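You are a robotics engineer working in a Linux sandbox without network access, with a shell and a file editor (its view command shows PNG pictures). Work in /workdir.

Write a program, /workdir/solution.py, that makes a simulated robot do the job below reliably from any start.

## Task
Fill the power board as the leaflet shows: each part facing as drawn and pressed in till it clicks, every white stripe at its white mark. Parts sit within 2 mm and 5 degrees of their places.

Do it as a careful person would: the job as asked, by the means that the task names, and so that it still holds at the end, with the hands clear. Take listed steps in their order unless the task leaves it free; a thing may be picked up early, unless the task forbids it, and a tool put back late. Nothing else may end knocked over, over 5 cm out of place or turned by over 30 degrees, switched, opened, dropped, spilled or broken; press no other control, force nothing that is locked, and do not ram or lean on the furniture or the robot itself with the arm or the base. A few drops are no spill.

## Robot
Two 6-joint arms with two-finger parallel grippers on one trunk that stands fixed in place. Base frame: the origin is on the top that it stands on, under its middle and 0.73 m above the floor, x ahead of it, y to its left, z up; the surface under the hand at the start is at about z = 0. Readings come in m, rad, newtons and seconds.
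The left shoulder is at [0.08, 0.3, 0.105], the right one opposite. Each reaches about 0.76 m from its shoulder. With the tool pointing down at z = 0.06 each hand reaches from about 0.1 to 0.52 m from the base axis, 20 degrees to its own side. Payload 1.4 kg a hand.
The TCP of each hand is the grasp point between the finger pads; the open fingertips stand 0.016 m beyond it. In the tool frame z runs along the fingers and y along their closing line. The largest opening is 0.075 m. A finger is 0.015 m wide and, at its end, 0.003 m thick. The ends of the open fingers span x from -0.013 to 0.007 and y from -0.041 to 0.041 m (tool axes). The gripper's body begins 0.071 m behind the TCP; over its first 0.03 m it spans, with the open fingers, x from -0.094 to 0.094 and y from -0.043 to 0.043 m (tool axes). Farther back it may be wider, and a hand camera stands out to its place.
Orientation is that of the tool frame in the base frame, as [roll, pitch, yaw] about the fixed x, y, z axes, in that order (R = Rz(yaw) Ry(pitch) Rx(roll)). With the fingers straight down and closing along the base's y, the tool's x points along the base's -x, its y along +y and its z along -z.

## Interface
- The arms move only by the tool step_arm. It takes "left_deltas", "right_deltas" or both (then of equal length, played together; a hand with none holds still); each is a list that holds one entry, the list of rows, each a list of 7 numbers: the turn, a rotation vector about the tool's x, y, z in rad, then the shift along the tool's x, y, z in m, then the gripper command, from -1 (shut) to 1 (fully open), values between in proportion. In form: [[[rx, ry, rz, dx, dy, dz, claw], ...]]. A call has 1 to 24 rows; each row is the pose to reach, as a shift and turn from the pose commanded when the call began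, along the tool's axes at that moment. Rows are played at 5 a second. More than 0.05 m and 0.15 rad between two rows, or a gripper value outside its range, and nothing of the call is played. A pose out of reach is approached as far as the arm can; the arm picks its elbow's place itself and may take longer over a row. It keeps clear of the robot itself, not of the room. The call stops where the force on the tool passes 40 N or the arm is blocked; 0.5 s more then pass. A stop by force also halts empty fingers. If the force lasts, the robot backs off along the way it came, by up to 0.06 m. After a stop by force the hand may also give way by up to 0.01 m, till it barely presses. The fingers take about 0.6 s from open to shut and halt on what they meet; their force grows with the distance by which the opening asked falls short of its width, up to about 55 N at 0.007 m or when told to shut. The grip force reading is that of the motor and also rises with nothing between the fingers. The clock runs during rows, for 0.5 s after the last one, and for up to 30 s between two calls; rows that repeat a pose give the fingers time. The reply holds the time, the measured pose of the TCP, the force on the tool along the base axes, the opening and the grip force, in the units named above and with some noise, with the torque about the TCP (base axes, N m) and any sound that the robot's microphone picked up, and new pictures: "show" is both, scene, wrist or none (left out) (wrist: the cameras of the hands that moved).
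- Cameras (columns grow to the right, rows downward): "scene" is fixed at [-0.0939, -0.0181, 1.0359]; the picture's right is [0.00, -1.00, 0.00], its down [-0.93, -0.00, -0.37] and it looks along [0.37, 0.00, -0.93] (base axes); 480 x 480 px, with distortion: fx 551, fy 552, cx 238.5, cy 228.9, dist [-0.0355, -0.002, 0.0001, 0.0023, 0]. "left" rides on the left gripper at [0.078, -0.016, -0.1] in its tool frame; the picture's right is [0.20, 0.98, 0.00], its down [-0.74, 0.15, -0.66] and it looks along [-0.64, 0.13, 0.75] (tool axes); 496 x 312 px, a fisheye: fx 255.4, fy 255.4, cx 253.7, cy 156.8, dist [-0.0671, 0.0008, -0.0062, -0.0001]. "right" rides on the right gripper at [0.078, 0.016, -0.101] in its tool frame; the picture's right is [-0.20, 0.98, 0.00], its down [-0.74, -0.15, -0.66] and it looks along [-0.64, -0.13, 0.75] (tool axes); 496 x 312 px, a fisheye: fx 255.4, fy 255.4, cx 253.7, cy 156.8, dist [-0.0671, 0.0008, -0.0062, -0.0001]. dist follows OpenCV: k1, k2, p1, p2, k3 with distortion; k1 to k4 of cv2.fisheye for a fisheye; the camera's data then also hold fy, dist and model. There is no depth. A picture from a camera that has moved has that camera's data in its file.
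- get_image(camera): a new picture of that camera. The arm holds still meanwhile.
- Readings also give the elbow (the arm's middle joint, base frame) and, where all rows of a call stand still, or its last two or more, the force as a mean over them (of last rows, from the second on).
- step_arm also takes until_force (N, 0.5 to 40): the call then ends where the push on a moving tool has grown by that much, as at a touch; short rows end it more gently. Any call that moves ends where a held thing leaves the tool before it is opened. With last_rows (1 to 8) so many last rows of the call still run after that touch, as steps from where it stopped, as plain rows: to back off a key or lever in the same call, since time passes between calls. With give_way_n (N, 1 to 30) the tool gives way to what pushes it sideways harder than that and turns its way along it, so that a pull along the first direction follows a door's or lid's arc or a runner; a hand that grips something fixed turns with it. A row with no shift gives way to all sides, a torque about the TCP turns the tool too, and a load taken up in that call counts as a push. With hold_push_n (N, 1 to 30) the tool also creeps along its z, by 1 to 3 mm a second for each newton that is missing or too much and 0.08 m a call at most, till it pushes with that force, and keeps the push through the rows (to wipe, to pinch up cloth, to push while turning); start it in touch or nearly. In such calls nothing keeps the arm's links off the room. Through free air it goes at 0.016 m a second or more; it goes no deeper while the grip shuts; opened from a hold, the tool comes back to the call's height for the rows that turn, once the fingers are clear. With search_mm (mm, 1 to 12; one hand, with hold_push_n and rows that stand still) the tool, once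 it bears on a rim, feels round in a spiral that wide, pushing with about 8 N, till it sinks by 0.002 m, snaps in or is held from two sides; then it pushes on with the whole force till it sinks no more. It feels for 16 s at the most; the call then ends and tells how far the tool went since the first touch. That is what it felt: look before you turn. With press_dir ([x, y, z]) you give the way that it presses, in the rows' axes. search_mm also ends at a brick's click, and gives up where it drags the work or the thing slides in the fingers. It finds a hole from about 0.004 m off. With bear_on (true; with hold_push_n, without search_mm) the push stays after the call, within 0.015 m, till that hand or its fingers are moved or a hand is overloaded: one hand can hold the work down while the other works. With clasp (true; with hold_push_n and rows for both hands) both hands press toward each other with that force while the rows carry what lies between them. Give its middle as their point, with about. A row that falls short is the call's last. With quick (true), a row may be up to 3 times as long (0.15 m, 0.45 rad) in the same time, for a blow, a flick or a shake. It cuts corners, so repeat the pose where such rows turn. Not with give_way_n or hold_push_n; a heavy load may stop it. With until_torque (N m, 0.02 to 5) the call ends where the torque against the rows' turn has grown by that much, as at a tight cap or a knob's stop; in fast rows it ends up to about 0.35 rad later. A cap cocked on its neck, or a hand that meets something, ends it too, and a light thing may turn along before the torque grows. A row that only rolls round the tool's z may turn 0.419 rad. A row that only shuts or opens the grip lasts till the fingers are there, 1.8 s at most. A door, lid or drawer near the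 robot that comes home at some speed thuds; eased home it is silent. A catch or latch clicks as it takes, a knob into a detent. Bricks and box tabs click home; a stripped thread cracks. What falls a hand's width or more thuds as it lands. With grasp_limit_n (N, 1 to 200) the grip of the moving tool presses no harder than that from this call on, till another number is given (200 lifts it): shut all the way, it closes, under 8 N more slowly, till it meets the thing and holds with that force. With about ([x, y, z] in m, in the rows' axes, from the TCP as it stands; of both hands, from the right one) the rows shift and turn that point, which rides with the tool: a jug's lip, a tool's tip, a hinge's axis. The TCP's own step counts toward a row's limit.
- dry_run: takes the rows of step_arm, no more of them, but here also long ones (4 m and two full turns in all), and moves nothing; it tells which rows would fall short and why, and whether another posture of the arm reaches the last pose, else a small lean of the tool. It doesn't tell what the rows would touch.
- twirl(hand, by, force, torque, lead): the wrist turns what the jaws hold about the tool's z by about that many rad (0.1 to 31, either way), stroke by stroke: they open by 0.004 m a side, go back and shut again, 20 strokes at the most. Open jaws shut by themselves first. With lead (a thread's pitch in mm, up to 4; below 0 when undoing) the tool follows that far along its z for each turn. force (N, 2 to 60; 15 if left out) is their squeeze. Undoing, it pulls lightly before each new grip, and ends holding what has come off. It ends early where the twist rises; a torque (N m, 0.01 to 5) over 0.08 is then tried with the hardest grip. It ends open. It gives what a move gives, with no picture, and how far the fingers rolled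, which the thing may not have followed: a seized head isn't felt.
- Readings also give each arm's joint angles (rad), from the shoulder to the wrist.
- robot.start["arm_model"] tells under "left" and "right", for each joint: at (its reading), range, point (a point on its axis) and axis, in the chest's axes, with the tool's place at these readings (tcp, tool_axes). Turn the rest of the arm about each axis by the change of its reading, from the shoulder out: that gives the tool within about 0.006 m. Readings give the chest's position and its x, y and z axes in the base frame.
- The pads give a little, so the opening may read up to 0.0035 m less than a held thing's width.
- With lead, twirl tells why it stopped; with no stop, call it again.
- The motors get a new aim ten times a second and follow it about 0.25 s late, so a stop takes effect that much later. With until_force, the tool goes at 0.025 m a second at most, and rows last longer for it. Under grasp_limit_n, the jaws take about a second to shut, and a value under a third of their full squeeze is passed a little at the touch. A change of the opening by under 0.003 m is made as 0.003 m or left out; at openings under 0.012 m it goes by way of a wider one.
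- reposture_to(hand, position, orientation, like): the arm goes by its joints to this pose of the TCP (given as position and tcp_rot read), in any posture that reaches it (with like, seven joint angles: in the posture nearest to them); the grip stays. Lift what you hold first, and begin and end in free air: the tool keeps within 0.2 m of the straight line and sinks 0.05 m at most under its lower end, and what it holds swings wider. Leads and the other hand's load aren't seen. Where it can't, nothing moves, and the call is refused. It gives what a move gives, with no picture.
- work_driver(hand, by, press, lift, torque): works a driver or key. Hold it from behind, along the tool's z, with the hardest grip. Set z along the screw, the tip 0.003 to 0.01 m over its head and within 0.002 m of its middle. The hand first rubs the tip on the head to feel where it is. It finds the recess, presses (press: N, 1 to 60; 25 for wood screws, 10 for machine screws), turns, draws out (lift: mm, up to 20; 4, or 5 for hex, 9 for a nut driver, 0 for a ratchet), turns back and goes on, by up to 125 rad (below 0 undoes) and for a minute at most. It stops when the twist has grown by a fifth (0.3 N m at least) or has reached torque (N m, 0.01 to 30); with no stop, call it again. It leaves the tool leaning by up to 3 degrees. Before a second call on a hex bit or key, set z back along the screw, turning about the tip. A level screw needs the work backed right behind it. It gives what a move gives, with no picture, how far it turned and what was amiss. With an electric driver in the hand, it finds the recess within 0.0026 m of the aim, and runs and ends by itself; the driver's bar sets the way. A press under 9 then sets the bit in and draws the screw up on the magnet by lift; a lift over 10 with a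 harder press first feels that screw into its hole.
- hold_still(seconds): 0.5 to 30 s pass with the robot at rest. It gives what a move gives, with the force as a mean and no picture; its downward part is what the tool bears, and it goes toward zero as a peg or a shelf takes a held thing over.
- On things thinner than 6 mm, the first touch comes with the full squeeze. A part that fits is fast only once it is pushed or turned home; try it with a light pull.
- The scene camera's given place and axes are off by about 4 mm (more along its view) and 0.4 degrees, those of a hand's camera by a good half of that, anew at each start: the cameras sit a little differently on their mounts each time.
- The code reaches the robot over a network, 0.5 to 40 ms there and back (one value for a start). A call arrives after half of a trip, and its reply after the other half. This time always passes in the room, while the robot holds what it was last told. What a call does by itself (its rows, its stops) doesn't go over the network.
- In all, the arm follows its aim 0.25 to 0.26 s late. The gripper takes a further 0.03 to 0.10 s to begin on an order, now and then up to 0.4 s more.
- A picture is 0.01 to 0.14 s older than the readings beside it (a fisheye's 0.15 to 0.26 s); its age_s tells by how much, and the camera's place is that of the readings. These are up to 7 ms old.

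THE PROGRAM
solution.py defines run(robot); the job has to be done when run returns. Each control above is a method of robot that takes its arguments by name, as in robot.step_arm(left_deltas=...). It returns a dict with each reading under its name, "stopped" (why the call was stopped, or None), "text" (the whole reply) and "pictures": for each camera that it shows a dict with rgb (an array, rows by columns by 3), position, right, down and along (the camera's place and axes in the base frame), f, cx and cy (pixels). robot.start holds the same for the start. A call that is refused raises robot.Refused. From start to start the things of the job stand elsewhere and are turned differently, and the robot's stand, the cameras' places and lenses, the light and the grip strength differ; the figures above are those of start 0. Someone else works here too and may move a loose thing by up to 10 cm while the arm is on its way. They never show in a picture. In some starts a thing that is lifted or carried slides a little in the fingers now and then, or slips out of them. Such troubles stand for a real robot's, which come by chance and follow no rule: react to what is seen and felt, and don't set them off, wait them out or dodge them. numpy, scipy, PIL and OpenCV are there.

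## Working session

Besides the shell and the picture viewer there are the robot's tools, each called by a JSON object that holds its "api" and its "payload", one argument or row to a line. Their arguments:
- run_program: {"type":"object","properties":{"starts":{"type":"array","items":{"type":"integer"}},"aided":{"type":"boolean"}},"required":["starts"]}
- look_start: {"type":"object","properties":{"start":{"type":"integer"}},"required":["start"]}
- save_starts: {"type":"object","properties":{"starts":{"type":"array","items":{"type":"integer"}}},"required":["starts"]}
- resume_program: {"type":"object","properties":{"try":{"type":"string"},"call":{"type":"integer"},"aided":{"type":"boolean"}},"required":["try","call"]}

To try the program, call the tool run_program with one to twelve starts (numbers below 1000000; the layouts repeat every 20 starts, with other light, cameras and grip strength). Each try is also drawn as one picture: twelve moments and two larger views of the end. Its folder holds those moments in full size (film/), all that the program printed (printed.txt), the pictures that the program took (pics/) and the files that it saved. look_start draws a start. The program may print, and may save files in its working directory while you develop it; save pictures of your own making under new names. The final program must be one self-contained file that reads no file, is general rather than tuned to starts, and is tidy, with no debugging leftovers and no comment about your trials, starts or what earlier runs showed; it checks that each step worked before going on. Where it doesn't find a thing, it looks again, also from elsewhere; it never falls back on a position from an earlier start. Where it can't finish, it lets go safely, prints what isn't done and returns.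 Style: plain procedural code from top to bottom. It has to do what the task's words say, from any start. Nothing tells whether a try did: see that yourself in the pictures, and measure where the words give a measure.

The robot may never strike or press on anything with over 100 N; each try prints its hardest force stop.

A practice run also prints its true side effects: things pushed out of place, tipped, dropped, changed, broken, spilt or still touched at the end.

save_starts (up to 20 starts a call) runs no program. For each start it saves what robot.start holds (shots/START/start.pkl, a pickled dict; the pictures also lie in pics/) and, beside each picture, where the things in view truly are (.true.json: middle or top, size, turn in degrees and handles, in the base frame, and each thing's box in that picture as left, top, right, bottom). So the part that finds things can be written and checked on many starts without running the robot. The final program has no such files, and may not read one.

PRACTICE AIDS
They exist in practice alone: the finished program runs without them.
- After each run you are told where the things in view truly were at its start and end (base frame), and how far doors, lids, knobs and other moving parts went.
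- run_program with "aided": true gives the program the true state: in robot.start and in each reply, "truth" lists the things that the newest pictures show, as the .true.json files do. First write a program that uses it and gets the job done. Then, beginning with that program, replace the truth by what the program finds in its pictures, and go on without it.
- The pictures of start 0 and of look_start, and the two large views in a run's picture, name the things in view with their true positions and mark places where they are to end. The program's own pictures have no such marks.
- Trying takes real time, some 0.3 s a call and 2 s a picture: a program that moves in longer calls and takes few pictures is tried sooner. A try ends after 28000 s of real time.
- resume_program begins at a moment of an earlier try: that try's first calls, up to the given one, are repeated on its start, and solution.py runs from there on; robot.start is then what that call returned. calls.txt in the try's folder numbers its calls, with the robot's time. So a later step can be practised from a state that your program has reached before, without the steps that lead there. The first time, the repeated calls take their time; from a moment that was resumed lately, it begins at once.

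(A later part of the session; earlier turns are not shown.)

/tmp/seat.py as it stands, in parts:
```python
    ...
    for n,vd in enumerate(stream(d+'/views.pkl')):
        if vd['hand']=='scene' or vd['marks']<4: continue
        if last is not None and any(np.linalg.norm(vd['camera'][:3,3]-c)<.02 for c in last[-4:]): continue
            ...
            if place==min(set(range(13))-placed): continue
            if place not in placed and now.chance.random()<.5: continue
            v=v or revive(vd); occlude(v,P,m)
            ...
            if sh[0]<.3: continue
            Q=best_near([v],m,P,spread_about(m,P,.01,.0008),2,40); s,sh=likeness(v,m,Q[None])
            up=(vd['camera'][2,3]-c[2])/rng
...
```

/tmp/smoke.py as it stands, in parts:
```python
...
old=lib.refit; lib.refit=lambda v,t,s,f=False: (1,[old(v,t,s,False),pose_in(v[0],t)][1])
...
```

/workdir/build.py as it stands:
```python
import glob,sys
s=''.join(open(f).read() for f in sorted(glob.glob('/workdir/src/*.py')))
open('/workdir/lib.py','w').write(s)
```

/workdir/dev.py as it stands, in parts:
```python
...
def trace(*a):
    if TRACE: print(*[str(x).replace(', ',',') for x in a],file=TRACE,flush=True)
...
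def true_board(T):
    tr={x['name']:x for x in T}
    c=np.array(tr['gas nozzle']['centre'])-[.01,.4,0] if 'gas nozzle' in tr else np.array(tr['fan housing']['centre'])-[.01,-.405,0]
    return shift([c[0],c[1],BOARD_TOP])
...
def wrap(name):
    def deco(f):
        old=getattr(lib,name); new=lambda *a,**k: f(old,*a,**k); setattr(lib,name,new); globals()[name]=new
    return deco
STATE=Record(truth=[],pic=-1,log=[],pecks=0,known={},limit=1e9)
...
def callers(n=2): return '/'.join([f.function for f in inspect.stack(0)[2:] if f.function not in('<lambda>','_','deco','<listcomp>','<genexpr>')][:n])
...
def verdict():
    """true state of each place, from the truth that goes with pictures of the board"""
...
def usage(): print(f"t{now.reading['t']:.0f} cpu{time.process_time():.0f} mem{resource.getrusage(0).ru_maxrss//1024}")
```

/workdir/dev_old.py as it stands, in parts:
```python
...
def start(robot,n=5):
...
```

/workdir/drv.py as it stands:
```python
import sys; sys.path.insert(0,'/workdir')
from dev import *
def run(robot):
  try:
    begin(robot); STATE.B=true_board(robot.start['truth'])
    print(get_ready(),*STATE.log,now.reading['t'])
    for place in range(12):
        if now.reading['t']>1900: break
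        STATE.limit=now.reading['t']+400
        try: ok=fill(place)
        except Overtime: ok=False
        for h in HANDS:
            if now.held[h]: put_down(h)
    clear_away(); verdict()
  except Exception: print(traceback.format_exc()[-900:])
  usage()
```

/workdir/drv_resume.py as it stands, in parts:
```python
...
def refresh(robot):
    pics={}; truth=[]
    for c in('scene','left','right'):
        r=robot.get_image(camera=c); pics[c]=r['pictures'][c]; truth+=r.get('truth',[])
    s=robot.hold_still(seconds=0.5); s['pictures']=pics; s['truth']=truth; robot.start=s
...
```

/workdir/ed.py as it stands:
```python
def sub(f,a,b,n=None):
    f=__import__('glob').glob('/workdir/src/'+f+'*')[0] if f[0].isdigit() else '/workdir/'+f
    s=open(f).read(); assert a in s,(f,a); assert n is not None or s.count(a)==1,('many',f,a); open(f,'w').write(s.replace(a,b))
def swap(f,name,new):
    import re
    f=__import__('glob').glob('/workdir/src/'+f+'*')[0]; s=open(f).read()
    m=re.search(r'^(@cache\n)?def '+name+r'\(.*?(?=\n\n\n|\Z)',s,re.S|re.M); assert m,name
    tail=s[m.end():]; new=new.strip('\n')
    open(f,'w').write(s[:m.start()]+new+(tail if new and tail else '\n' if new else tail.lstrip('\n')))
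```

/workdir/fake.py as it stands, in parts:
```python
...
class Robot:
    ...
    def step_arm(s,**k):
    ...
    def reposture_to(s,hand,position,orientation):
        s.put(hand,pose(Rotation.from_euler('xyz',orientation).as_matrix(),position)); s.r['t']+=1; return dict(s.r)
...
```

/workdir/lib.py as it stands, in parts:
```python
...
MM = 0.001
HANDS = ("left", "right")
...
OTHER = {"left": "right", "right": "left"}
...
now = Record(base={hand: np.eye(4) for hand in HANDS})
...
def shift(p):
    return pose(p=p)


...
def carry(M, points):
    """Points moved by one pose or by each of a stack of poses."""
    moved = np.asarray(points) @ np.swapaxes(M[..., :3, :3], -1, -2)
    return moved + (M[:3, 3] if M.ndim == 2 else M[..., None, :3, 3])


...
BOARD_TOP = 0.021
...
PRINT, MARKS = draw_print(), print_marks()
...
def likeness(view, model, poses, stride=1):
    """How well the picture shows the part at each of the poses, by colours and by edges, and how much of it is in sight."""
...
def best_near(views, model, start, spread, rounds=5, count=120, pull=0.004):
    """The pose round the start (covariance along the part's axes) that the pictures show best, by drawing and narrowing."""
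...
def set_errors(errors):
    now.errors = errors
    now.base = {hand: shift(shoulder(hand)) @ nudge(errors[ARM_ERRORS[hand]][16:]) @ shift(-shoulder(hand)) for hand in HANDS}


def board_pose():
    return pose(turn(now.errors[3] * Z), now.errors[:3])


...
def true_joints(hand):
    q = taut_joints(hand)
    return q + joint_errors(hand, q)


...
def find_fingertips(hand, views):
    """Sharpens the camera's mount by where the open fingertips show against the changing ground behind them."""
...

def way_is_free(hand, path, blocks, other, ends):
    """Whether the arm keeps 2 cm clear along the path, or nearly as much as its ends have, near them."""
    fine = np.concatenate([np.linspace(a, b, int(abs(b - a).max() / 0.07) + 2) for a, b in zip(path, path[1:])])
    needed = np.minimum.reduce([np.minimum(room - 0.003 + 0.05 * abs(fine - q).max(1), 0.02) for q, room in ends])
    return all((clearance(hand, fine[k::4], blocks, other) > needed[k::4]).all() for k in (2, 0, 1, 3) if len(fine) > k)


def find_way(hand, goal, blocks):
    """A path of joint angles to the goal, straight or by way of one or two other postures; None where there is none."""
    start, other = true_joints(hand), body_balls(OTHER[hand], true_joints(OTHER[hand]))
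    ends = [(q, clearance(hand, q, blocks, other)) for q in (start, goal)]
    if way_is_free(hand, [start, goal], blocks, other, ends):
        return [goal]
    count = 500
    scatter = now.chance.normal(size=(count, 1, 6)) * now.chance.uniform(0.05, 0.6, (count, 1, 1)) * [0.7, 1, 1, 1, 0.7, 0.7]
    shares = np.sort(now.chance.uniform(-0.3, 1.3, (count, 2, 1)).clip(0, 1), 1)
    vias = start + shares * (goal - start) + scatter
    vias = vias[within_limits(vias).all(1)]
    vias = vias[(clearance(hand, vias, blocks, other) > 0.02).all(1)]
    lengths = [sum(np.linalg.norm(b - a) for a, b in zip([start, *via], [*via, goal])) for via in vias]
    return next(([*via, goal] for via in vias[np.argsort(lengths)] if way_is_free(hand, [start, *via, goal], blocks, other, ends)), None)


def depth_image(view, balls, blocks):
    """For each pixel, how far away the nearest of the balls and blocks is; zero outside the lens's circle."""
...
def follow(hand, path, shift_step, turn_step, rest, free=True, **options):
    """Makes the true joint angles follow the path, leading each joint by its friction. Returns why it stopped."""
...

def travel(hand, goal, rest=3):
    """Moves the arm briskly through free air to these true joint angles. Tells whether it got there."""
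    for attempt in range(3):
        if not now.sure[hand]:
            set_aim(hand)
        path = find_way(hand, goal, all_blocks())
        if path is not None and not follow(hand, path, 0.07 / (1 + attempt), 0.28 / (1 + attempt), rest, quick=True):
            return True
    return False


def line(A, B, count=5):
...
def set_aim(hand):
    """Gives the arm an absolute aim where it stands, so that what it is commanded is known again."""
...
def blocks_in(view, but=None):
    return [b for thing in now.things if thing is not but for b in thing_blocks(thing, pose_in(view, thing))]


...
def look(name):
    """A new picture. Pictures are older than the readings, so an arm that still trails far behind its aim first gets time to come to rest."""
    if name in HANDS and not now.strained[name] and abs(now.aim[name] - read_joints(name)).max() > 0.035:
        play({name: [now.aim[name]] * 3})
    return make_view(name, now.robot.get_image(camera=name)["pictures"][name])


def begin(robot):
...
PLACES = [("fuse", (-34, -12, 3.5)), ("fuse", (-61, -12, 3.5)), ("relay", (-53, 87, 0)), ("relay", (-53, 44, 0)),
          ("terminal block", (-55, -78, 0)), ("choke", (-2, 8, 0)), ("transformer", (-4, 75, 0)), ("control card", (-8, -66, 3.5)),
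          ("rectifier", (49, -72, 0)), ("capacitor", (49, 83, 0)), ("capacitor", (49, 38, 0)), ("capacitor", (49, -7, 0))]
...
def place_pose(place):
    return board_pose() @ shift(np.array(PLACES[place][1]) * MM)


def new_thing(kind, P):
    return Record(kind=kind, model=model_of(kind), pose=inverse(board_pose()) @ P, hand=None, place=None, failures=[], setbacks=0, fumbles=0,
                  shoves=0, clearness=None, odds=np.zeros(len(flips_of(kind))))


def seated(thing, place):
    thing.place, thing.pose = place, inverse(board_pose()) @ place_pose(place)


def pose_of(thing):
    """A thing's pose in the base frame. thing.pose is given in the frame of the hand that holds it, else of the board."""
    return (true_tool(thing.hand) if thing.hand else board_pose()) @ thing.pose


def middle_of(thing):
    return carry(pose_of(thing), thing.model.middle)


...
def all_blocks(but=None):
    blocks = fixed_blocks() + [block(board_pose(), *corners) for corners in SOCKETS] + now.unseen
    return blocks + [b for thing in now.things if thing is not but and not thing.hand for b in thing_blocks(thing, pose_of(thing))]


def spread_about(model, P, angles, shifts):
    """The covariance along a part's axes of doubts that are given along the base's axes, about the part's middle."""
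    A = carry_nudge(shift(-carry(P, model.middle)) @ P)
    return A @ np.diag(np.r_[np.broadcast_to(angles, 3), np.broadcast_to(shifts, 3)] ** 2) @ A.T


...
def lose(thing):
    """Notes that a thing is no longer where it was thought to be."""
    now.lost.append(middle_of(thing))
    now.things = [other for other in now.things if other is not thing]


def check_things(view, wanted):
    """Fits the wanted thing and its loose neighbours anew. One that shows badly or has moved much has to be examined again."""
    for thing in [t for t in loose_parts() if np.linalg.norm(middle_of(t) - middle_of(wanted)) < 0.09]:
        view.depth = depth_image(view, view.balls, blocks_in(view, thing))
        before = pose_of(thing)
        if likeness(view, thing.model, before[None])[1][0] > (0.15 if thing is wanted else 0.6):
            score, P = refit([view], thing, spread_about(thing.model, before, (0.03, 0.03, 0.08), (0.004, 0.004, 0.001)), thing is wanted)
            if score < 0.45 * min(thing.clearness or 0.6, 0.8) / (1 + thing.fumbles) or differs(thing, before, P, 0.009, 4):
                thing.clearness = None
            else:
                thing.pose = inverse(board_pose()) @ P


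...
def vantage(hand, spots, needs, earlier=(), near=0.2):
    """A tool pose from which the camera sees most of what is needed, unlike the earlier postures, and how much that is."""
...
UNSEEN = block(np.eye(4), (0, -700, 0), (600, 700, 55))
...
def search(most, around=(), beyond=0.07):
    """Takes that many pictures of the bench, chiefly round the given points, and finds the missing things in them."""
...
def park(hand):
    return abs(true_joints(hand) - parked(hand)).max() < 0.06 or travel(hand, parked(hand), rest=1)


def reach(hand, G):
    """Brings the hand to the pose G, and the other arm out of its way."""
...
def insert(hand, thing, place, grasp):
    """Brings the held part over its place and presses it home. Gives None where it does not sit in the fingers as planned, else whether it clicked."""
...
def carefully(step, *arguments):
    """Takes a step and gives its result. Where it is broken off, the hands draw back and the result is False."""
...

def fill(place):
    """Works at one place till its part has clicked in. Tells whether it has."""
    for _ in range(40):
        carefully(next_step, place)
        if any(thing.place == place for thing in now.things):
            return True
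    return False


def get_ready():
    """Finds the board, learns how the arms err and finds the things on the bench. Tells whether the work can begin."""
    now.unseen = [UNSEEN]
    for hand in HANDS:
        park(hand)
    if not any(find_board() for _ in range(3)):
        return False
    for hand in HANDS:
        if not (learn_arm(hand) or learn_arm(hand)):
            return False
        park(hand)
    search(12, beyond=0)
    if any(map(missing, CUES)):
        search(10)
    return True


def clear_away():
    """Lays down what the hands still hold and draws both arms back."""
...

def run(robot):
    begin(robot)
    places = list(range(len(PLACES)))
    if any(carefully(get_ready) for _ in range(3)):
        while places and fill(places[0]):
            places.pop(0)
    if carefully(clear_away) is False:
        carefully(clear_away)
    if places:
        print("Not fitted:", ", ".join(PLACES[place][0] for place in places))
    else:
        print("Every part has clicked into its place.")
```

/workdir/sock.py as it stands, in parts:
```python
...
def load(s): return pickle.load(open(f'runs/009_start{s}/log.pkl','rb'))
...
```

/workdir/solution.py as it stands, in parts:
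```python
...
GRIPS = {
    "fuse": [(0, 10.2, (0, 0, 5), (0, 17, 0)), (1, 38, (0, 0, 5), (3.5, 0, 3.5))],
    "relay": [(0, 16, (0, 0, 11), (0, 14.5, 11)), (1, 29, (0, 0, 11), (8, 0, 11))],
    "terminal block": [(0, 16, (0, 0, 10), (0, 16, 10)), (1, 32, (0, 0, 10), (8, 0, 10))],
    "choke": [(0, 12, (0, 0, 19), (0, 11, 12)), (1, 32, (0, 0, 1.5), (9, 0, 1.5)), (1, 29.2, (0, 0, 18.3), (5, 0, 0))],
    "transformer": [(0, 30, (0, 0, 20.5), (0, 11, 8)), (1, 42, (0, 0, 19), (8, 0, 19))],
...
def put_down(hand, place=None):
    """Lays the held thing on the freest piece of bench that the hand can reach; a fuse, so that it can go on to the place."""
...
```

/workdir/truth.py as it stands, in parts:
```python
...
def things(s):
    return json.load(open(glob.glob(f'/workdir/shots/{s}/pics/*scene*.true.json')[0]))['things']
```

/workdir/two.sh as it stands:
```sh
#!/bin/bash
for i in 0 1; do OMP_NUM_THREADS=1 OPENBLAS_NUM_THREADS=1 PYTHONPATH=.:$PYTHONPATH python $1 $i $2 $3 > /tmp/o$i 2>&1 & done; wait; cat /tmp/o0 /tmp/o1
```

```bash
cd /workdir; cat > /tmp/e.py <<'EOF'
from ed import *
sub('25','''def way_is_free(hand, path, blocks, other, ends):
    """Whether the arm keeps 2 cm clear along the path, or nearly as much as its ends have, near them."""''','''def way_is_free(hand, path, blocks, other, ends, margin):
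    """Whether the arm keeps that far clear along the path, or nearly as far as its ends are, near them."""''')
sub('25','abs(fine - q).max(1), 0.02)','abs(fine - q).max(1), margin)')
sub('25','def find_way(hand, goal, blocks):','def find_way(hand, goal, blocks, margin):')
sub('25','[start, goal], blocks, other, ends):','[start, goal], blocks, other, ends, margin):')
sub('25','blocks, other) > 0.02).all(1)]','blocks, other) > margin).all(1)]')
sub('25','goal], blocks, other, ends)), None)','goal], blocks, other, ends, margin)), None)')
swap('30','travel','''def travel(hand, goal, rest=3):
    """Moves the arm through free air to these true joint angles: briskly where it finds much room, else slowly.
    It halts at each corner of its way, so as not to cut it. Tells whether it got there."""
    for margin, pace in ((0.035, 1), (0.027, 0.65), (0.02, 0.4), (0.02, 0.3)):
        if not now.sure[hand]:
            set_aim(hand)
        path = find_way(hand, goal, all_blocks(), margin)
        if path and not any(follow(hand, [q], 0.07 * pace, 0.28 * pace, rest if q is goal else 1, quick=True) for q in path):
            return True
    return False
''')
sub('70','''def fill(place):''','''def empty_places():
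    return [place for place in range(len(PLACES)) if not any(thing.place == place for thing in now.things)]


def fill(place):''')
sub('70','''        if any(thing.place == place for thing in now.things):
            return True''','''        if place not in empty_places():
            return True''')
sub('70','''def get_ready():''','''def check_board():
    """Looks at the fitted parts from one side after another, till each has shown at its place.
    One that plainly isn't there counts as lost. Tells whether none is."""
    fitted, earlier = [thing for thing in now.things if thing.place is not None], {hand: [] for hand in HANDS}
    spots, evidence = np.array([middle_of(thing) for thing in fitted]), np.zeros(len(fitted))
    for hand in HANDS * 4:
        G = vantage(hand, spots, 1.0 * (evidence < 0.2), earlier[hand])[0] if evidence.min() < 0.2 else None
        if G is not None and park(OTHER[hand]) and reach(hand, G):
            earlier[hand].append(true_joints(hand))
            view = look(hand)
            evidence += [presence(view, thing) for thing in fitted]
    for k in np.flatnonzero(evidence < -0.3):
        lose(fitted[k])
    return not empty_places()


def get_ready():''')
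sub('45','''def check_things(view, wanted):''','''def presence(view, thing):
    """How much a picture speaks for a fitted part's being at its place (above zero) or against it. Empty clips look a little like a fuse."""
    view.depth = depth_image(view, view.balls, blocks_in(view, thing))
    P = best_near([view], thing.model, pose_of(thing), spread_about(thing.model, pose_of(thing), 0.01, 0.001), 3, 40)
    (score,), (share,) = likeness(view, thing.model, P[None])
    return score - (0.35 if thing.kind == "fuse" else 0.05) * share if share > 0.3 else 0


def check_things(view, wanted):''')
swap('70','run','''def run(robot):
    begin(robot)
    if any(carefully(get_ready) for _ in range(3)):
        for _ in range(3):
            if not all(map(fill, empty_places())) or carefully(check_board):
                break
    if carefully(clear_away) is False:
        carefully(clear_away)
    if empty_places():
        print("Not fitted:", ", ".join(PLACES[place][0] for place in empty_places()))
    else:
        print("Every part has clicked into its place.")
''')
EOF
PYTHONPATH=. python /tmp/e.py && python build.py && grep -n "find_way\|way_is_free" lib.py; cat /tmp/smoke.py; cat drv_resume.py
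```

```text
948:def way_is_free(hand, path, blocks, other, ends, margin):
955:def find_way(hand, goal, blocks, margin):
959:    if way_is_free(hand, [start, goal], blocks, other, ends, margin):
968:    return next(([*via, goal] for via in vias[np.argsort(lengths)] if way_is_free(hand, [start, *via, goal], blocks, other, ends, margin)), None)
1100:        path = find_way(hand, goal, all_blocks(), margin)
import sys,os,time
sys.path.insert(0,'/workdir')
import fake
os.makedirs('/tmp/x_start'+sys.argv[1],exist_ok=True); os.chdir('/tmp/x_start'+sys.argv[1]); os.system('rm -f *.pkl'); import solution; import lib,dev
from dev import *
old=lib.refit; lib.refit=lambda v,t,s,f=False: (1,[old(v,t,s,False),pose_in(v[0],t)][1])
oldf=lib.find_things
def ff(views):
    oldf(views); now.things=true_things(r.start['truth'])
lib.find_things=ff
oldl=lib.locate
lib.locate=lambda v,k,s,e=None: (1,lib.pose_of(e)) if e and oldl(v,k,s,e) else oldl(v,k,s,e)
lib.learn_arm=lambda h:True
r=fake.Robot(int(sys.argv[1])%20); t=time.time(); solution.run(r); print('sim',r.r['t'],'cpu',time.time()-t)
import sys; sys.path.insert(0,'/workdir')
from dev import *
def refresh(robot):
    pics={}; truth=[]
    for c in('scene','left','right'):
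        r=robot.get_image(camera=c); pics[c]=r['pictures'][c]; truth+=r.get('truth',[])
    s=robot.hold_still(seconds=0.5); s['pictures']=pics; s['truth']=truth; robot.start=s
def run(robot):
  try:
    refresh(robot); begin(robot); STATE.B=shift([0.35,0.2,BOARD_TOP])
    print(get_ready(),*STATE.log,now.reading['t'])
    STATE.limit=now.reading['t']+330
    for place in range(2):
        try: ok=fill(place)
        except Overtime: ok=False
    clear_away()
  except Exception: print(traceback.format_exc()[-900:])
  usage()
```

```bash
cd /workdir; cat >> dev.py <<'EOF'
STATE.ways=[]
@wrap('find_way')
def _(old,hand,goal,blocks,margin):
    t=time.process_time(); p=old(hand,goal,blocks,margin); STATE.ways.append((margin,len(p) if p else 0,time.process_time()-t)); trace('   way',hand,margin,len(p) if p else None,callers(3)); return p
def way_stats():
    W=np.array(STATE.ways); print('ways',*[f"{m}:"+'/'.join(str(int(((W[:,0]==m)&(W[:,1]==n)).sum())) for n in (1,3,0)) for m in (.035,.027,.02)],f'cpu{W[:,2].sum():.0f}')
@wrap('presence')
def _(old,view,thing): r=old(view,thing); STATE.presence.append(r); return r
@wrap('check_board')
def _(old):
    trace('CHECK'); STATE.presence=[]; STATE.log=[]; t=now.reading['t']; n=sum(t.place is not None for t in now.things); r=old(); E=np.reshape(STATE.presence,(-1,n)); trace(E.round(2))
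    print('CHECK',r,len(E),E.sum(0).round(1).tolist(),*STATE.log,f"{now.reading['t']-t:.0f}s"); return r
EOF
sed -i 's/    clear_away(); verdict()/    check_board(); clear_away(); verdict(); way_stats()/' drv.py
cp drv.py solution.py; for s in 5 3; do (OMP_NUM_THREADS=1 OPENBLAS_NUM_THREADS=1 PYTHONPATH=.:$PYTHONPATH python /tmp/smoke.py $s > /tmp/sm$s 2>&1 &) ; done; sleep 200; cat /tmp/sm5 /tmp/sm3; cp lib.py solution.py
```

```text
True S12+14 76.60000000000001
0 fus E1.0 E1.0 Pr Ir!2 E1.0(74/2) home top ease 7N 111s 
1 fus Pr Ir!2 E1.0(54/2) home top ease 0N 82s 
2 rel E1.0(5/180) E1.0 Pr Hr 0N Il1 84s 
3 rel Pl Hl 7N Ir2 78s 
4 ter E1.0 Pl Hl 12N Ir1 73s 
5 cho E1.0 -6N pull Pl 0N Il1 65s 
6 tra E1.0(5/180) Pr Hr Hl 7N Ir2 111s 
7 con E1.0 Pr Hr 0N Il1 70s 
8 rec E1.0 Pl Hl 7N Ir2 86s 
9 cap E1.0 E1.0 E1.0 Pr Hr 0N Il1 98s 
10 cap Pr Hr 7N Il2 70s 
11 cap Pl Hl 0N Ir1 61s 
CHECK False 8 [-3.9, -4.3, -4.8, -5.3, -4.7, -5.7, -3.0, -5.2, -4.6, -7.4, -8.1, -4.8] lose-cap lose-cap lose-cap lose-rel lose-rel lose-cho lose-rec lose-tra lose-ter lose-fus lose-fus lose-con 55s
VERDICT 0fus:d70z-24a-2t0 1fus:d49z-24a-2t0 2rel:d187z-21a-89t90 3rel:d176z-21a-89t90 4ter:d116z-20a-51t90 5cho:d166z-6a-28t5 6tra:d397z-15a-44t139 7con:d156z-38a-104t90 8rec:d282z-25a-48t90 9cap:d104z-25a-143t90 10cap:d117z-25a-143t90 11cap:d144z-25a-143t90
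ways 0.035:88/59/3 0.027:0/3/0 0.02:0/0/0 cpu6
t1124 cpu87 mem554
sim 1124.0000000000005 cpu 87.67833757400513
True S12+13-gre S10+13-gre 116.5
0 fus E1.0 E1.0 Pl Il!2 E1.0(131/79) home top ease 7N 115s 
1 fus Pr Ir!2 E1.0(126/79) home top ease 0N 80s 
2 rel E1.0 E1.0 Pl Hl 7N Ir2 90s 
3 rel Pl Hl 0N Ir1 65s 
4 ter E1.0(5/180) Pr Hr 0N Il1 83s 
5 cho E1.0(11/179) Pl Hl Hr 0N Il1 110s 
6 tra E1.0(5/180) Pl Hl Hr 0N Il1 104s 
7 con E1.0 Pr Hr 0N Il1 72s 
8 rec E1.0(5/180) Pr Hr 7N Il2 69s 
9 cap E1.0 E1.0 E1.0 Pr Hr 12N Il1 103s 
10 cap Pl Hl 0N Ir1 72s 
11 cap Pl Hl 7N Ir2 73s 
CHECK False 8 [-4.3, -3.9, -3.6, -3.9, -4.4, -5.5, -4.0, -4.8, -5.0, -7.1, -7.1, -5.7] lose-cap lose-cap lose-cap lose-rel lose-rel lose-cho lose-rec lose-tra lose-ter lose-fus lose-fus lose-con 51s
VERDICT 0fus:d129z-24a-79t81 1fus:d124z-24a-79t81 2rel:d202z-21a-61t90 3rel:d217z-21a-61t90 4ter:d77z-20a-24t90 5cho:d106z-26a21t95 6tra:d373z-15a-24t139 7con:d176z-26a-147t90 8rec:d272z-25a-94t90 9cap:d76z-25a70t90 10cap:d85z-25a70t90 11cap:d113z-25a70t90
ways 0.035:90/69/2 0.027:0/2/0 0.02:0/0/0 cpu6
t1207 cpu86 mem573
sim 1206.8999999999999 cpu 87.51656579971313
```

```bash
cd /workdir; cat > drv_check.py <<'EOF'
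import sys; sys.path.insert(0,'/workdir')
from dev import *
from drv_resume import refresh
import lib
def run(robot):
  try:
    # the right hand holds a capacitor over place 11: lift it, lay it on the bench
    up=lambda d,c: robot.step_arm(right_deltas=[[[0,0,0,0,0,-d*k/4,c] for k in (1,2,3,4)]])
    up(.06,-1)
    robot.reposture_to(hand='right',position=[0.27,-0.3,0.14],orientation=[3.14,0,3.14])
    robot.step_arm(right_deltas=[[[0,0,0,0,0,.02*k,-1] for k in (1,2,3,4)]],until_force=6)
    up(0,1); up(.07,1)
    robot.reposture_to(hand='left',position=[0.3,0.3,0.14],orientation=[3.14,0,3.14])
    robot.step_arm(left_deltas=[[[0,0,0,0,0,0,1]]*4])
    refresh(robot); begin(robot); STATE.B=shift([0.35,0.0,BOARD_TOP])
    now.first_errors[:4]=.35,0,BOARD_TOP,0; set_errors(now.first_errors)
    for k,(kind,_) in enumerate(PLACES):
        now.things.append(new_thing(kind,place_pose(k))); seated(now.things[-1],k)
    now.unseen=[UNSEEN]
    for hand in HANDS: park(hand)
    for hand in HANDS:
        marks, earlier, views = carry(board_pose(), np.array(MARKS) * [MM, MM, 0]), [], []
        for _ in range(6):
            G = vantage(hand, marks, np.ones(len(marks)), earlier)[0]
            if G is not None and reach(hand, G):
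                earlier.append(true_joints(hand)); view = look(hand); print(view.marks,end=' ')
                views += [Record(lens=view.lens, grey=view.grey)]
        find_fingertips(hand, views); park(hand)
    search(4,beyond=0); print(*STATE.log)
    STATE.limit=now.reading['t']+500
    for _ in range(3):
        if not all(map(fill, empty_places())) or carefully(check_board): break
    clear_away(); verdict(); way_stats()
  except Exception: print(traceback.format_exc()[-900:])
  usage()
EOF
cp drv_check.py solution.py
```

```text
(no output)
```

{"api": "resume_program", "payload": {
  "try": "036_start205",
  "call": 788,
  "aided": true
}}

```text
start 205: the program ran to its end; ended at 2064 s after 463 calls; force stops 0; side effects: none; picture: runs/038_start205/film.png
truly, at the start (base frame, m): striped capacitor middle [0.2, 0.14, 0.018], turned -99.0 degrees; striped capacitor middle [0.503, 0.092, 0.018], turned 127.0 degrees; striped capacitor middle [0.348, 0.305, 0.018], turned 139.0 degrees; board relay middle [0.509, 0.267, 0.008], turned -119.0 degrees; board relay middle [0.471, 0.019, 0.008], turned -179.0 degrees; ring choke middle [0.257, 0.148, 0.028], turned -120.0 degrees; finned rectifier middle [0.16, -0.22, 0.013], turned -138.0 degrees; board transformer middle [0.462, -0.305, 0.022], turned -134.0 degrees; terminal block middle [0.209, 0.0, 0.008], turned -141.0 degrees; cartridge fuse middle [0.255, 0.023, 0.005], turned 88.0 degrees; cartridge fuse middle [0.382, -0.302, 0.005], turned -40.0 degrees; control card middle [0.183, -0.091, 0.006], turned 166.0 degrees; gas nozzle middle [0.36, 0.4, 0.039], turned -90.0 degrees; pink parts pad middle [0.346, 0.207, 0.006], turned -93.0 degrees; grey parts pad middle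 [0.35, -0.205, 0.011], turned -90.0 degrees; fan housing middle [0.36, -0.405, 0.021], turned -90.0 degrees
truly, at the end (base frame, m): striped capacitor middle [0.482, -0.043, 0.018], turned 77.0 degrees; striped capacitor middle [0.291, -0.297, 0.023], turned 151.0 degrees; striped capacitor middle [0.399, 0.038, 0.043], turned -90.0 degrees; board relay middle [0.297, 0.087, 0.029], turned -90.0 degrees; board relay middle [0.297, 0.044, 0.029], turned -90.0 degrees; ring choke middle [0.348, 0.008, 0.034], turned 89.0 degrees; finned rectifier middle [0.4, -0.072, 0.038], turned -91.0 degrees; board transformer middle [0.346, 0.075, 0.037], turned -90.0 degrees; terminal block middle [0.295, -0.078, 0.028], turned -91.0 degrees; cartridge fuse middle [0.289, -0.012, 0.029], turned 90.0 degrees; cartridge fuse middle [0.316, -0.012, 0.029], turned -90.0 degrees; control card middle [0.337, -0.066, 0.044], turned -90.0 degrees; push rivet middle [0.24, -0.417, 0.014], turned -90.0 degrees; fan housing middle [0.36, -0.405, 0.021], turned -90.0 degrees; push rivet middle [0.24, -0.462, 0.014], turned -90.0 degrees; push rivet middle [0.24, -0.372, 0.014], turned -90.0 degrees
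0 0 0 0 0 0 0 0 0 0 0 0 S4+2(pin23/0)(gre9000/516)
CHECK False 8 [-3.1, -2.9, 1.6, 1.8, 0.3, 1.4, 0.6, -0.9, 0.2, -2.2, -0.2, -2.9] lose-fus lose-fus lose-con lose-cap lose-cap 65s
0 fus S4+2-con-fus S12+0-con-fus S12+2-con E0.5(9/4) lose-fus E0.0(10/1) S4+0-con-fus E1.0 E1.0(5/1) E1.0 lose-fus S4+2(fus405/47)-con E1.0 Gr? lose-fus E0.0(405/47) lose-fus E0.0(29/2) S12+1-con-fus E1.1 home top ease blk ease blk ease 642s FAILED
       ~~~^^^^^^^^^^^^^^^^^^^^^^^^^^^
  File "/workdir/dev.py", line 39, in <lambda>
    old=getattr(lib,name); new=lambda *a,**k: f(old,*a,**k); setattr(lib,name,new); globals()[name]=new
                                              ~^^^^^^^^^^^^
  File "/workdir/dev.py", line 131, in _
    try: r=old(place); return r
           ~~~^^^^^^^
  File "/workdir/lib.py", line 2580, in fill
    carefully(next_step, place)
    ~~~~~~~~~^^^^^^^^^^^^^^^^^^
  File "/workdir/lib.py", line 2562, in carefully
    return step(*arguments)
  File "/workdir/dev.py", line 39, in <lambda>
    old=getattr(lib,name); new=lambda *a,**k: f(old,*a,**k); setattr(lib,name,new); globals()[name]=new
                                              ~^^^^^^^^^^^^
  File "/workdir/dev.py", line 135, in _
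    if now.reading['t']>STATE.limit: raise Overtime
                                     ^^^^^^^^^^^^^^
dev.Overtime

t2064 cpu127 mem380
```

```bash
cd /workdir; cp lib.py solution.py; ls runs | tail -2
```

```text
037_start205
038_start205
```

```bash
cd /workdir; grep -A32 "def place_view" src/20_calib.py; grep -A40 "def print_search" src/10_board.py | head -90; for s in 144 146 147 148; do awk '/^FILL 11/,0' runs/035_start$s/trace.txt | grep "view#" | awk '{printf "%s%s ", substr($2,1,1), $3}'; echo; done; grep -A12 "^CHECK" runs/038_start205/trace.txt | grep -v "^   " | head -5;  grep -B1 -A8 "^\[\[" runs/038_start205/trace.txt | head -12
```

```text
def place_view(view):
    """Sets the camera's pose of a hand's picture from the joint angles and, where it shows, from the board. An arm under strain teaches nothing."""
    (camera, J), strained = expected_camera(view.hand, view.q), now.strained[view.hand]
    novice = sum(sight.hand == view.hand for sight in now.sights) < 5
    for spread in (now.spread, now.first_spread)[:1 + novice]:
        fitted, told, pull, view.marks = register(view, camera, J @ spread @ J.T + READING_NOISE * (9 if strained else 1))
        if view.marks >= 18:
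            break
    if view.marks >= 10 and not strained:
        now.sights = [s for s in now.sights if s.hand != view.hand or s.marks > view.marks + 5 or abs(s.q - view.q).max() > 0.15]
        now.sights.append(Record(hand=view.hand, q=view.q, camera=fitted, told=told, pull=pull, marks=view.marks))
        calibrate()
    view.camera = board_pose() @ (fitted if view.marks >= 4 else camera)
def print_search(view, camera, reach, headings, heights):
    """The camera's pose over the board at which the green of the picture best matches the board, and that match."""
    wanted = cv2.resize(greenness(PRINT), None, fx=0.25, fy=0.25, interpolation=cv2.INTER_AREA)
    green, best = cv2.GaussianBlur(greenness(view.rgb), (0, 0), 0.7), (-1, camera)
    for heading, height in zip(*grid(headings, heights)):
        guess = pose(turn(heading * Z), height * Z) @ camera
        match = cv2.matchTemplate(from_above(view.lens, green, guess, PRINT_SPAN + reach, 2), wanted, cv2.TM_CCOEFF_NORMED)
        if match.max() > best[0]:
            cell = np.unravel_index(match.argmax(), match.shape)
            best = match.max(), shift(np.r_[2 * np.array(cell) - reach, 0] * MM) @ guess
    return best


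def print_matches(view, camera, reach):
    """Marks of the print that are found within reach (mm) of where they are expected: points, pixels, quality."""
    above = from_above(view.lens, view.grey, camera, PRINT_SPAN, PRINT_STEP)
    free = from_above(view.lens, view.free, camera, PRINT_SPAN, PRINT_STEP)
    w, found = int(reach / PRINT_STEP), []
    for x, y, half in MARKS:
        r, c, h = *np.round((PRINT_SPAN - (x, y)) / PRINT_STEP).astype(int), int(half / PRINT_STEP)
        point = np.r_[PRINT_SPAN - np.array([r, c]) * PRINT_STEP, 0] * MM
        line = camera[:3, 3] - point
        grain = np.linalg.norm(line) / view.lens["f"] / (PRINT_STEP * MM) / np.sqrt(max(unit(line)[2], 0.01))
        if min(r, c) < h + w or free[r - h:r + h + 1, c - h:c + h + 1].min() < 0.9 or grain > 6:
            continue
        patch = cv2.GaussianBlur(PRINT_GREY[r - h - 6:r + h + 7, c - h - 6:c + h + 7], (0, 0), 0.65 * grain)[6:-6, 6:-6]
        match = cv2.matchTemplate(above[r - h - w:r + h + w + 1, c - h - w:c + h + w + 1], patch, cv2.TM_CCOEFF_NORMED)
        i, j = np.unravel_index(match.argmax(), match.shape)
        if match[i, j] > 0.75 and 0 < i < match.shape[0] - 1 and 0 < j < match.shape[1] - 1:
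            off = np.array([i - w + peak(*match[i - 1:i + 2, j]), j - w + peak(*match[i, j - 1:j + 2]), 0])
            found.append([*point, *project(view.lens, carry(inverse(camera), point - off * PRINT_STEP * MM)), match[i, j]])
    found = np.array(found).reshape(-1, 6)
    return found[:, :3], found[:, 3:5], found[:, 5]


def peak(before, at, after):
    """Where the top of a parabola through three values lies."""
    return (before - after) / (2 * (before + after - 2 * at) - 1e-9)


def fit_camera(lens, camera, spread, points, pixels, quality):
lm0 lm0 lm0 lm0 rm1 rm1 rm1 rm3 rm6 lm0 rm3 rm1 sm0 
lm0 lm0 lm0 lm0 lm16 rm0 rm0 rm0 rm3 rm0 lm3 rm0 rm0 rm0 rm1 rm0 rm0 rm0 rm0 rm0 rm0 rm0 rm0 rm0 rm0 rm0 rm0 rm2 rm0 lm0 rm0 rm0 rm0 rm0 rm0 rm0 rm0 rm0 sm0 
lm0 lm0 lm0 lm0 rm0 rm0 rm0 rm6 rm1 lm6 rm1 lm4 rm1 lm4 sm0 
lm0 lm0 lm0 lm0 lm0 lm0 lm0 lm0 lm0 rm8 rm7 rm8 rm9 rm0 lm2 rm0 rm0 sm0 
CHECK
  view#17 left m0 check_board/carefully
  view#18 right m0 check_board/carefully
LOSE capacitor
[[-0.92 -0.89 -0.26 -0.39 -0.31 -0.14 -0.49 -0.49 -0.16  0.   -0.17 -0.4 ]
 [-0.78 -0.63  1.    0.   -0.33  0.38  0.73 -0.39 -0.25 -0.32 -0.03 -0.57]
 [-0.4  -0.26  0.32  0.29  0.65 -0.05  0.    0.26  0.02 -0.24 -0.31 -0.37]
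 [-0.25 -0.48  0.69  0.83 -0.31  0.74  0.38 -0.27  0.   -0.49  0.67 -0.18]
 [-0.55 -0.45 -0.26 -0.18 -0.52 -0.22 -0.34 -0.26  0.08 -0.36 -0.44 -0.4 ]
 [ 0.49  0.48  0.14  0.91  0.83  0.73  0.27  0.2   0.   -0.25  0.07 -0.23]
 [-0.58 -0.49  0.    0.09 -0.12 -0.11  0.   -0.44  0.16 -0.31 -0.3  -0.38]
 [-0.13 -0.12  0.    0.22  0.43  0.1   0.    0.48  0.35 -0.21  0.27 -0.38]]
FILL 0 fuse
```

```bash
cd /workdir; ls runs/038_start205/pics | grep png | sed -n 1,34p | tr '\n' ' '
```

```text
1004_right.png 1008_right.png 1010_right.png 1013_scene.png 1015_right.png 1019_right.png 1021_right.png 1025_left.png 1028_right.png 1030_right.png 1033_left.png 1037_left.png 1042_right.png 1046_left.png 1051_left.png 1054_right.png 1058_left.png 1063_left.png 1067_left.png 1071_left.png 1075_scene.png 1077_left.png 1080_right.png 1084_right.png 1086_right.png 1090_right.png 1092_right.png 1097_right.png 1102_right.png 1106_right.png 1110_right.png 1114_scene.png 1118_right.png 1125_left.png 
```

```bash
cd /workdir; sed -e "s/vd\['marks'\]<4/vd['marks']>=4/" -e "s/Q=best_near(\[v\],m,P,spread_about(m,P,.01,.0008),2,40); s,sh=likeness(v,m,Q\[None\])/Q=best_near([v],m,P,spread_about(m,P,.01,.001),3,40); s0=likeness(v,m,Q[None])[0]; Q=best_near([v],m,P,spread_about(m,P,.015,.0025),4,60); s,sh=likeness(v,m,Q[None])/" -e "s/random()<.5/random()<.3/" /tmp/seat.py > /tmp/seat2.py; time ./two.sh /tmp/seat2.py
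cat > /tmp/seat_show.py <<'EOF'
import pickle,numpy as np
R=[r for i in (0,1) for r in pickle.load(open(f'/tmp/seat{i}.pkl','rb'))]
for col in (4,5):
  for p in range(12):
    line=f'{p:2d}'
    for st in (True,False):
        s=np.array([r[col]/r[6] for r in R if r[2]==p and r[3]==st and r[6]>.4 and r[8]>.4])
        line+=f'  {"in " if st else "out"} n{len(s):3d} '+(' '.join(f'{x:5.2f}' for x in np.percentile(s,[0,2,10,50,90,98,100])) if len(s) else '')
    print(line)
EOF
python /tmp/seat_show.py
```

```text
 0  in  n104 -0.27  0.00  0.48  0.82  1.05  1.20  1.32  out n  0 
 1  in  n111  0.15  0.24  0.39  0.83  1.17  1.24  1.36  out n  2  0.06  0.06  0.08  0.16  0.23  0.25  0.25
 2  in  n159  0.60  0.65  0.88  1.15  1.44  1.54  1.59  out n  5 -1.38 -1.33 -1.12 -0.44 -0.29 -0.25 -0.24
 3  in  n133 -0.24  0.62  0.79  1.16  1.44  1.55  1.63  out n  0 
 4  in  n 95 -0.05  0.71  1.02  1.17  1.36  1.46  1.55  out n  9 -0.72 -0.72 -0.71 -0.53 -0.32 -0.10 -0.04
 5  in  n 69 -0.34  0.56  0.72  0.89  0.98  1.05  1.06  out n  3 -0.58 -0.58 -0.57 -0.51 -0.49 -0.48 -0.48
 6  in  n 94 -0.35  0.42  0.69  0.85  1.00  1.18  1.21  out n  2 -0.72 -0.72 -0.72 -0.71 -0.70 -0.70 -0.70
 7  in  n 53 -0.07  0.19  0.41  0.65  0.86  1.00  1.22  out n  7 -0.53 -0.52 -0.51  0.02  0.11  0.14  0.14
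 8  in  n 31  0.22  0.25  0.32  0.59  0.83  0.90  0.91  out n  5 -0.63 -0.62 -0.58 -0.08  0.08  0.08  0.08
 9  in  n 49  0.42  0.57  0.70  0.85  1.08  1.12  1.13  out n 10 -0.93 -0.89 -0.72 -0.35 -0.21 -0.03  0.01
10  in  n 25  0.22  0.36  0.53  0.66  0.95  1.22  1.30  out n 10 -0.61 -0.61 -0.60 -0.39 -0.27 -0.21 -0.19
11  in  n  0   out n  9 -0.65 -0.64 -0.61 -0.50 -0.39 -0.38 -0.38
 0  in  n104 -0.01  0.21  0.51  0.84  1.05  1.21  1.33  out n  0 
 1  in  n111  0.15  0.27  0.51  0.84  1.17  1.26  1.37  out n  2  0.04  0.04  0.06  0.15  0.24  0.26  0.26
 2  in  n159  0.61  0.66  0.88  1.15  1.42  1.55  1.59  out n  5 -0.69 -0.66 -0.56 -0.36 -0.25 -0.23 -0.22
 3  in  n133 -0.17  0.71  0.80  1.18  1.45  1.55  1.63  out n  0 
 4  in  n 95  0.04  0.71  1.02  1.17  1.36  1.46  1.55  out n  9 -0.54 -0.54 -0.53 -0.42 -0.17 -0.02  0.02
 5  in  n 69  0.09  0.57  0.73  0.90  1.02  1.05  1.09  out n  3 -0.51 -0.50 -0.50 -0.46 -0.43 -0.43 -0.42
 6  in  n 94  0.36  0.50  0.71  0.86  1.01  1.19  1.22  out n  2 -0.65 -0.64 -0.64 -0.60 -0.57 -0.56 -0.56
 7  in  n 53 -0.02  0.18  0.44  0.70  0.86  1.19  1.27  out n  7 -0.38 -0.37 -0.31  0.08  0.17  0.19  0.19
 8  in  n 31  0.26  0.26  0.33  0.61  0.82  0.92  0.92  out n  5 -0.53 -0.51 -0.42 -0.07  0.17  0.19  0.20
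 9  in  n 49  0.43  0.54  0.71  0.85  1.09  1.14  1.16  out n 10 -0.56 -0.54 -0.46 -0.27 -0.14 -0.01  0.02
10  in  n 25  0.22  0.36  0.54  0.68  0.95  1.23  1.29  out n 10 -0.56 -0.55 -0.52 -0.30 -0.16 -0.10 -0.09
11  in  n  0   out n  9 -0.58 -0.56 -0.49 -0.45 -0.31 -0.28 -0.27
real	1m57.577s
user	3m31.595s
sys	0m1.981s
```

```bash
cd /workdir; cat > /tmp/e.py <<'EOF'
from ed import *
swap('45','presence','''def presence(view, thing):
    """How much a picture speaks for a fitted part's being at its place (above zero) or against it. Empty clips look a little like a fuse."""
    view.depth = depth_image(view, view.balls, blocks_in(view, thing))
    P = best_near([view], thing.model, pose_of(thing), spread_about(thing.model, pose_of(thing), 0.015, 0.0025), 4, 60)
    (score,), (share,) = likeness(view, thing.model, P[None])
    return score - (0.35 if thing.kind == "fuse" else 0.2) * share if share > 0.3 else 0
''')
swap('70','check_board','''def check_board():
    """Looks at the fitted parts from one side after another till each has shown at its place. A picture counts against a part only where
    it bears out most of the others. A part that plainly isn't there is noted as lost. Tells whether the board is full."""
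    fitted, earlier = [thing for thing in now.things if thing.place is not None], {hand: [] for hand in HANDS}
    spots, evidence = np.array([middle_of(thing) for thing in fitted]), np.zeros(len(fitted))
    for hand in HANDS * 4:
        G = vantage(hand, spots, 1.0 * (evidence < 0.2), earlier[hand])[0] if evidence.min() < 0.2 else None
        if G is not None and park(OTHER[hand]) and reach(hand, G):
            earlier[hand].append(true_joints(hand))
            view = look(hand)
            found = np.array([presence(view, thing) for thing in fitted])
            evidence += found if (found > 0.15).sum() >= 2 * (found < 0).sum() else np.maximum(found, 0)
    for k in np.flatnonzero(evidence < -0.3):
        lose(fitted[k])
    return not empty_places()
''')
EOF
PYTHONPATH=. python /tmp/e.py && python build.py
cat > drv.py <<'EOF'
import sys; sys.path.insert(0,'/workdir')
from dev import *
SKIP={160:9,161:10,163:8,165:9,166:6,167:7,169:3}
def run(robot):
  try:
    begin(robot); STATE.B=true_board(robot.start['truth']); skip=SKIP.get(int(os.getcwd().split('start')[-1]))
    print(get_ready(),*STATE.log,now.reading['t'])
    def attempt(place):
        STATE.limit=now.reading['t']+400
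        try: fill(place)
        except Overtime: pass
        for h in HANDS:
            if now.held[h]: put_down(h)
    for place in range(12):
        if now.reading['t']>1900: break
        if place==skip: now.things.append(new_thing(PLACES[place][0],place_pose(place))); seated(now.things[-1],place); ghost=now.things[-1]; print('skipped',place)
        else: attempt(place)
    if skip is not None: now.things=[t for t in now.things if t.place is not None or t.kind not in GRIPS]
    if not check_board():
        for place in empty_places(): attempt(place)
        check_board()
    clear_away(); verdict(); way_stats()
  except Exception: print(traceback.format_exc()[-900:])
  usage()
EOF
cp drv.py solution.py
```

```text
(no output)
```

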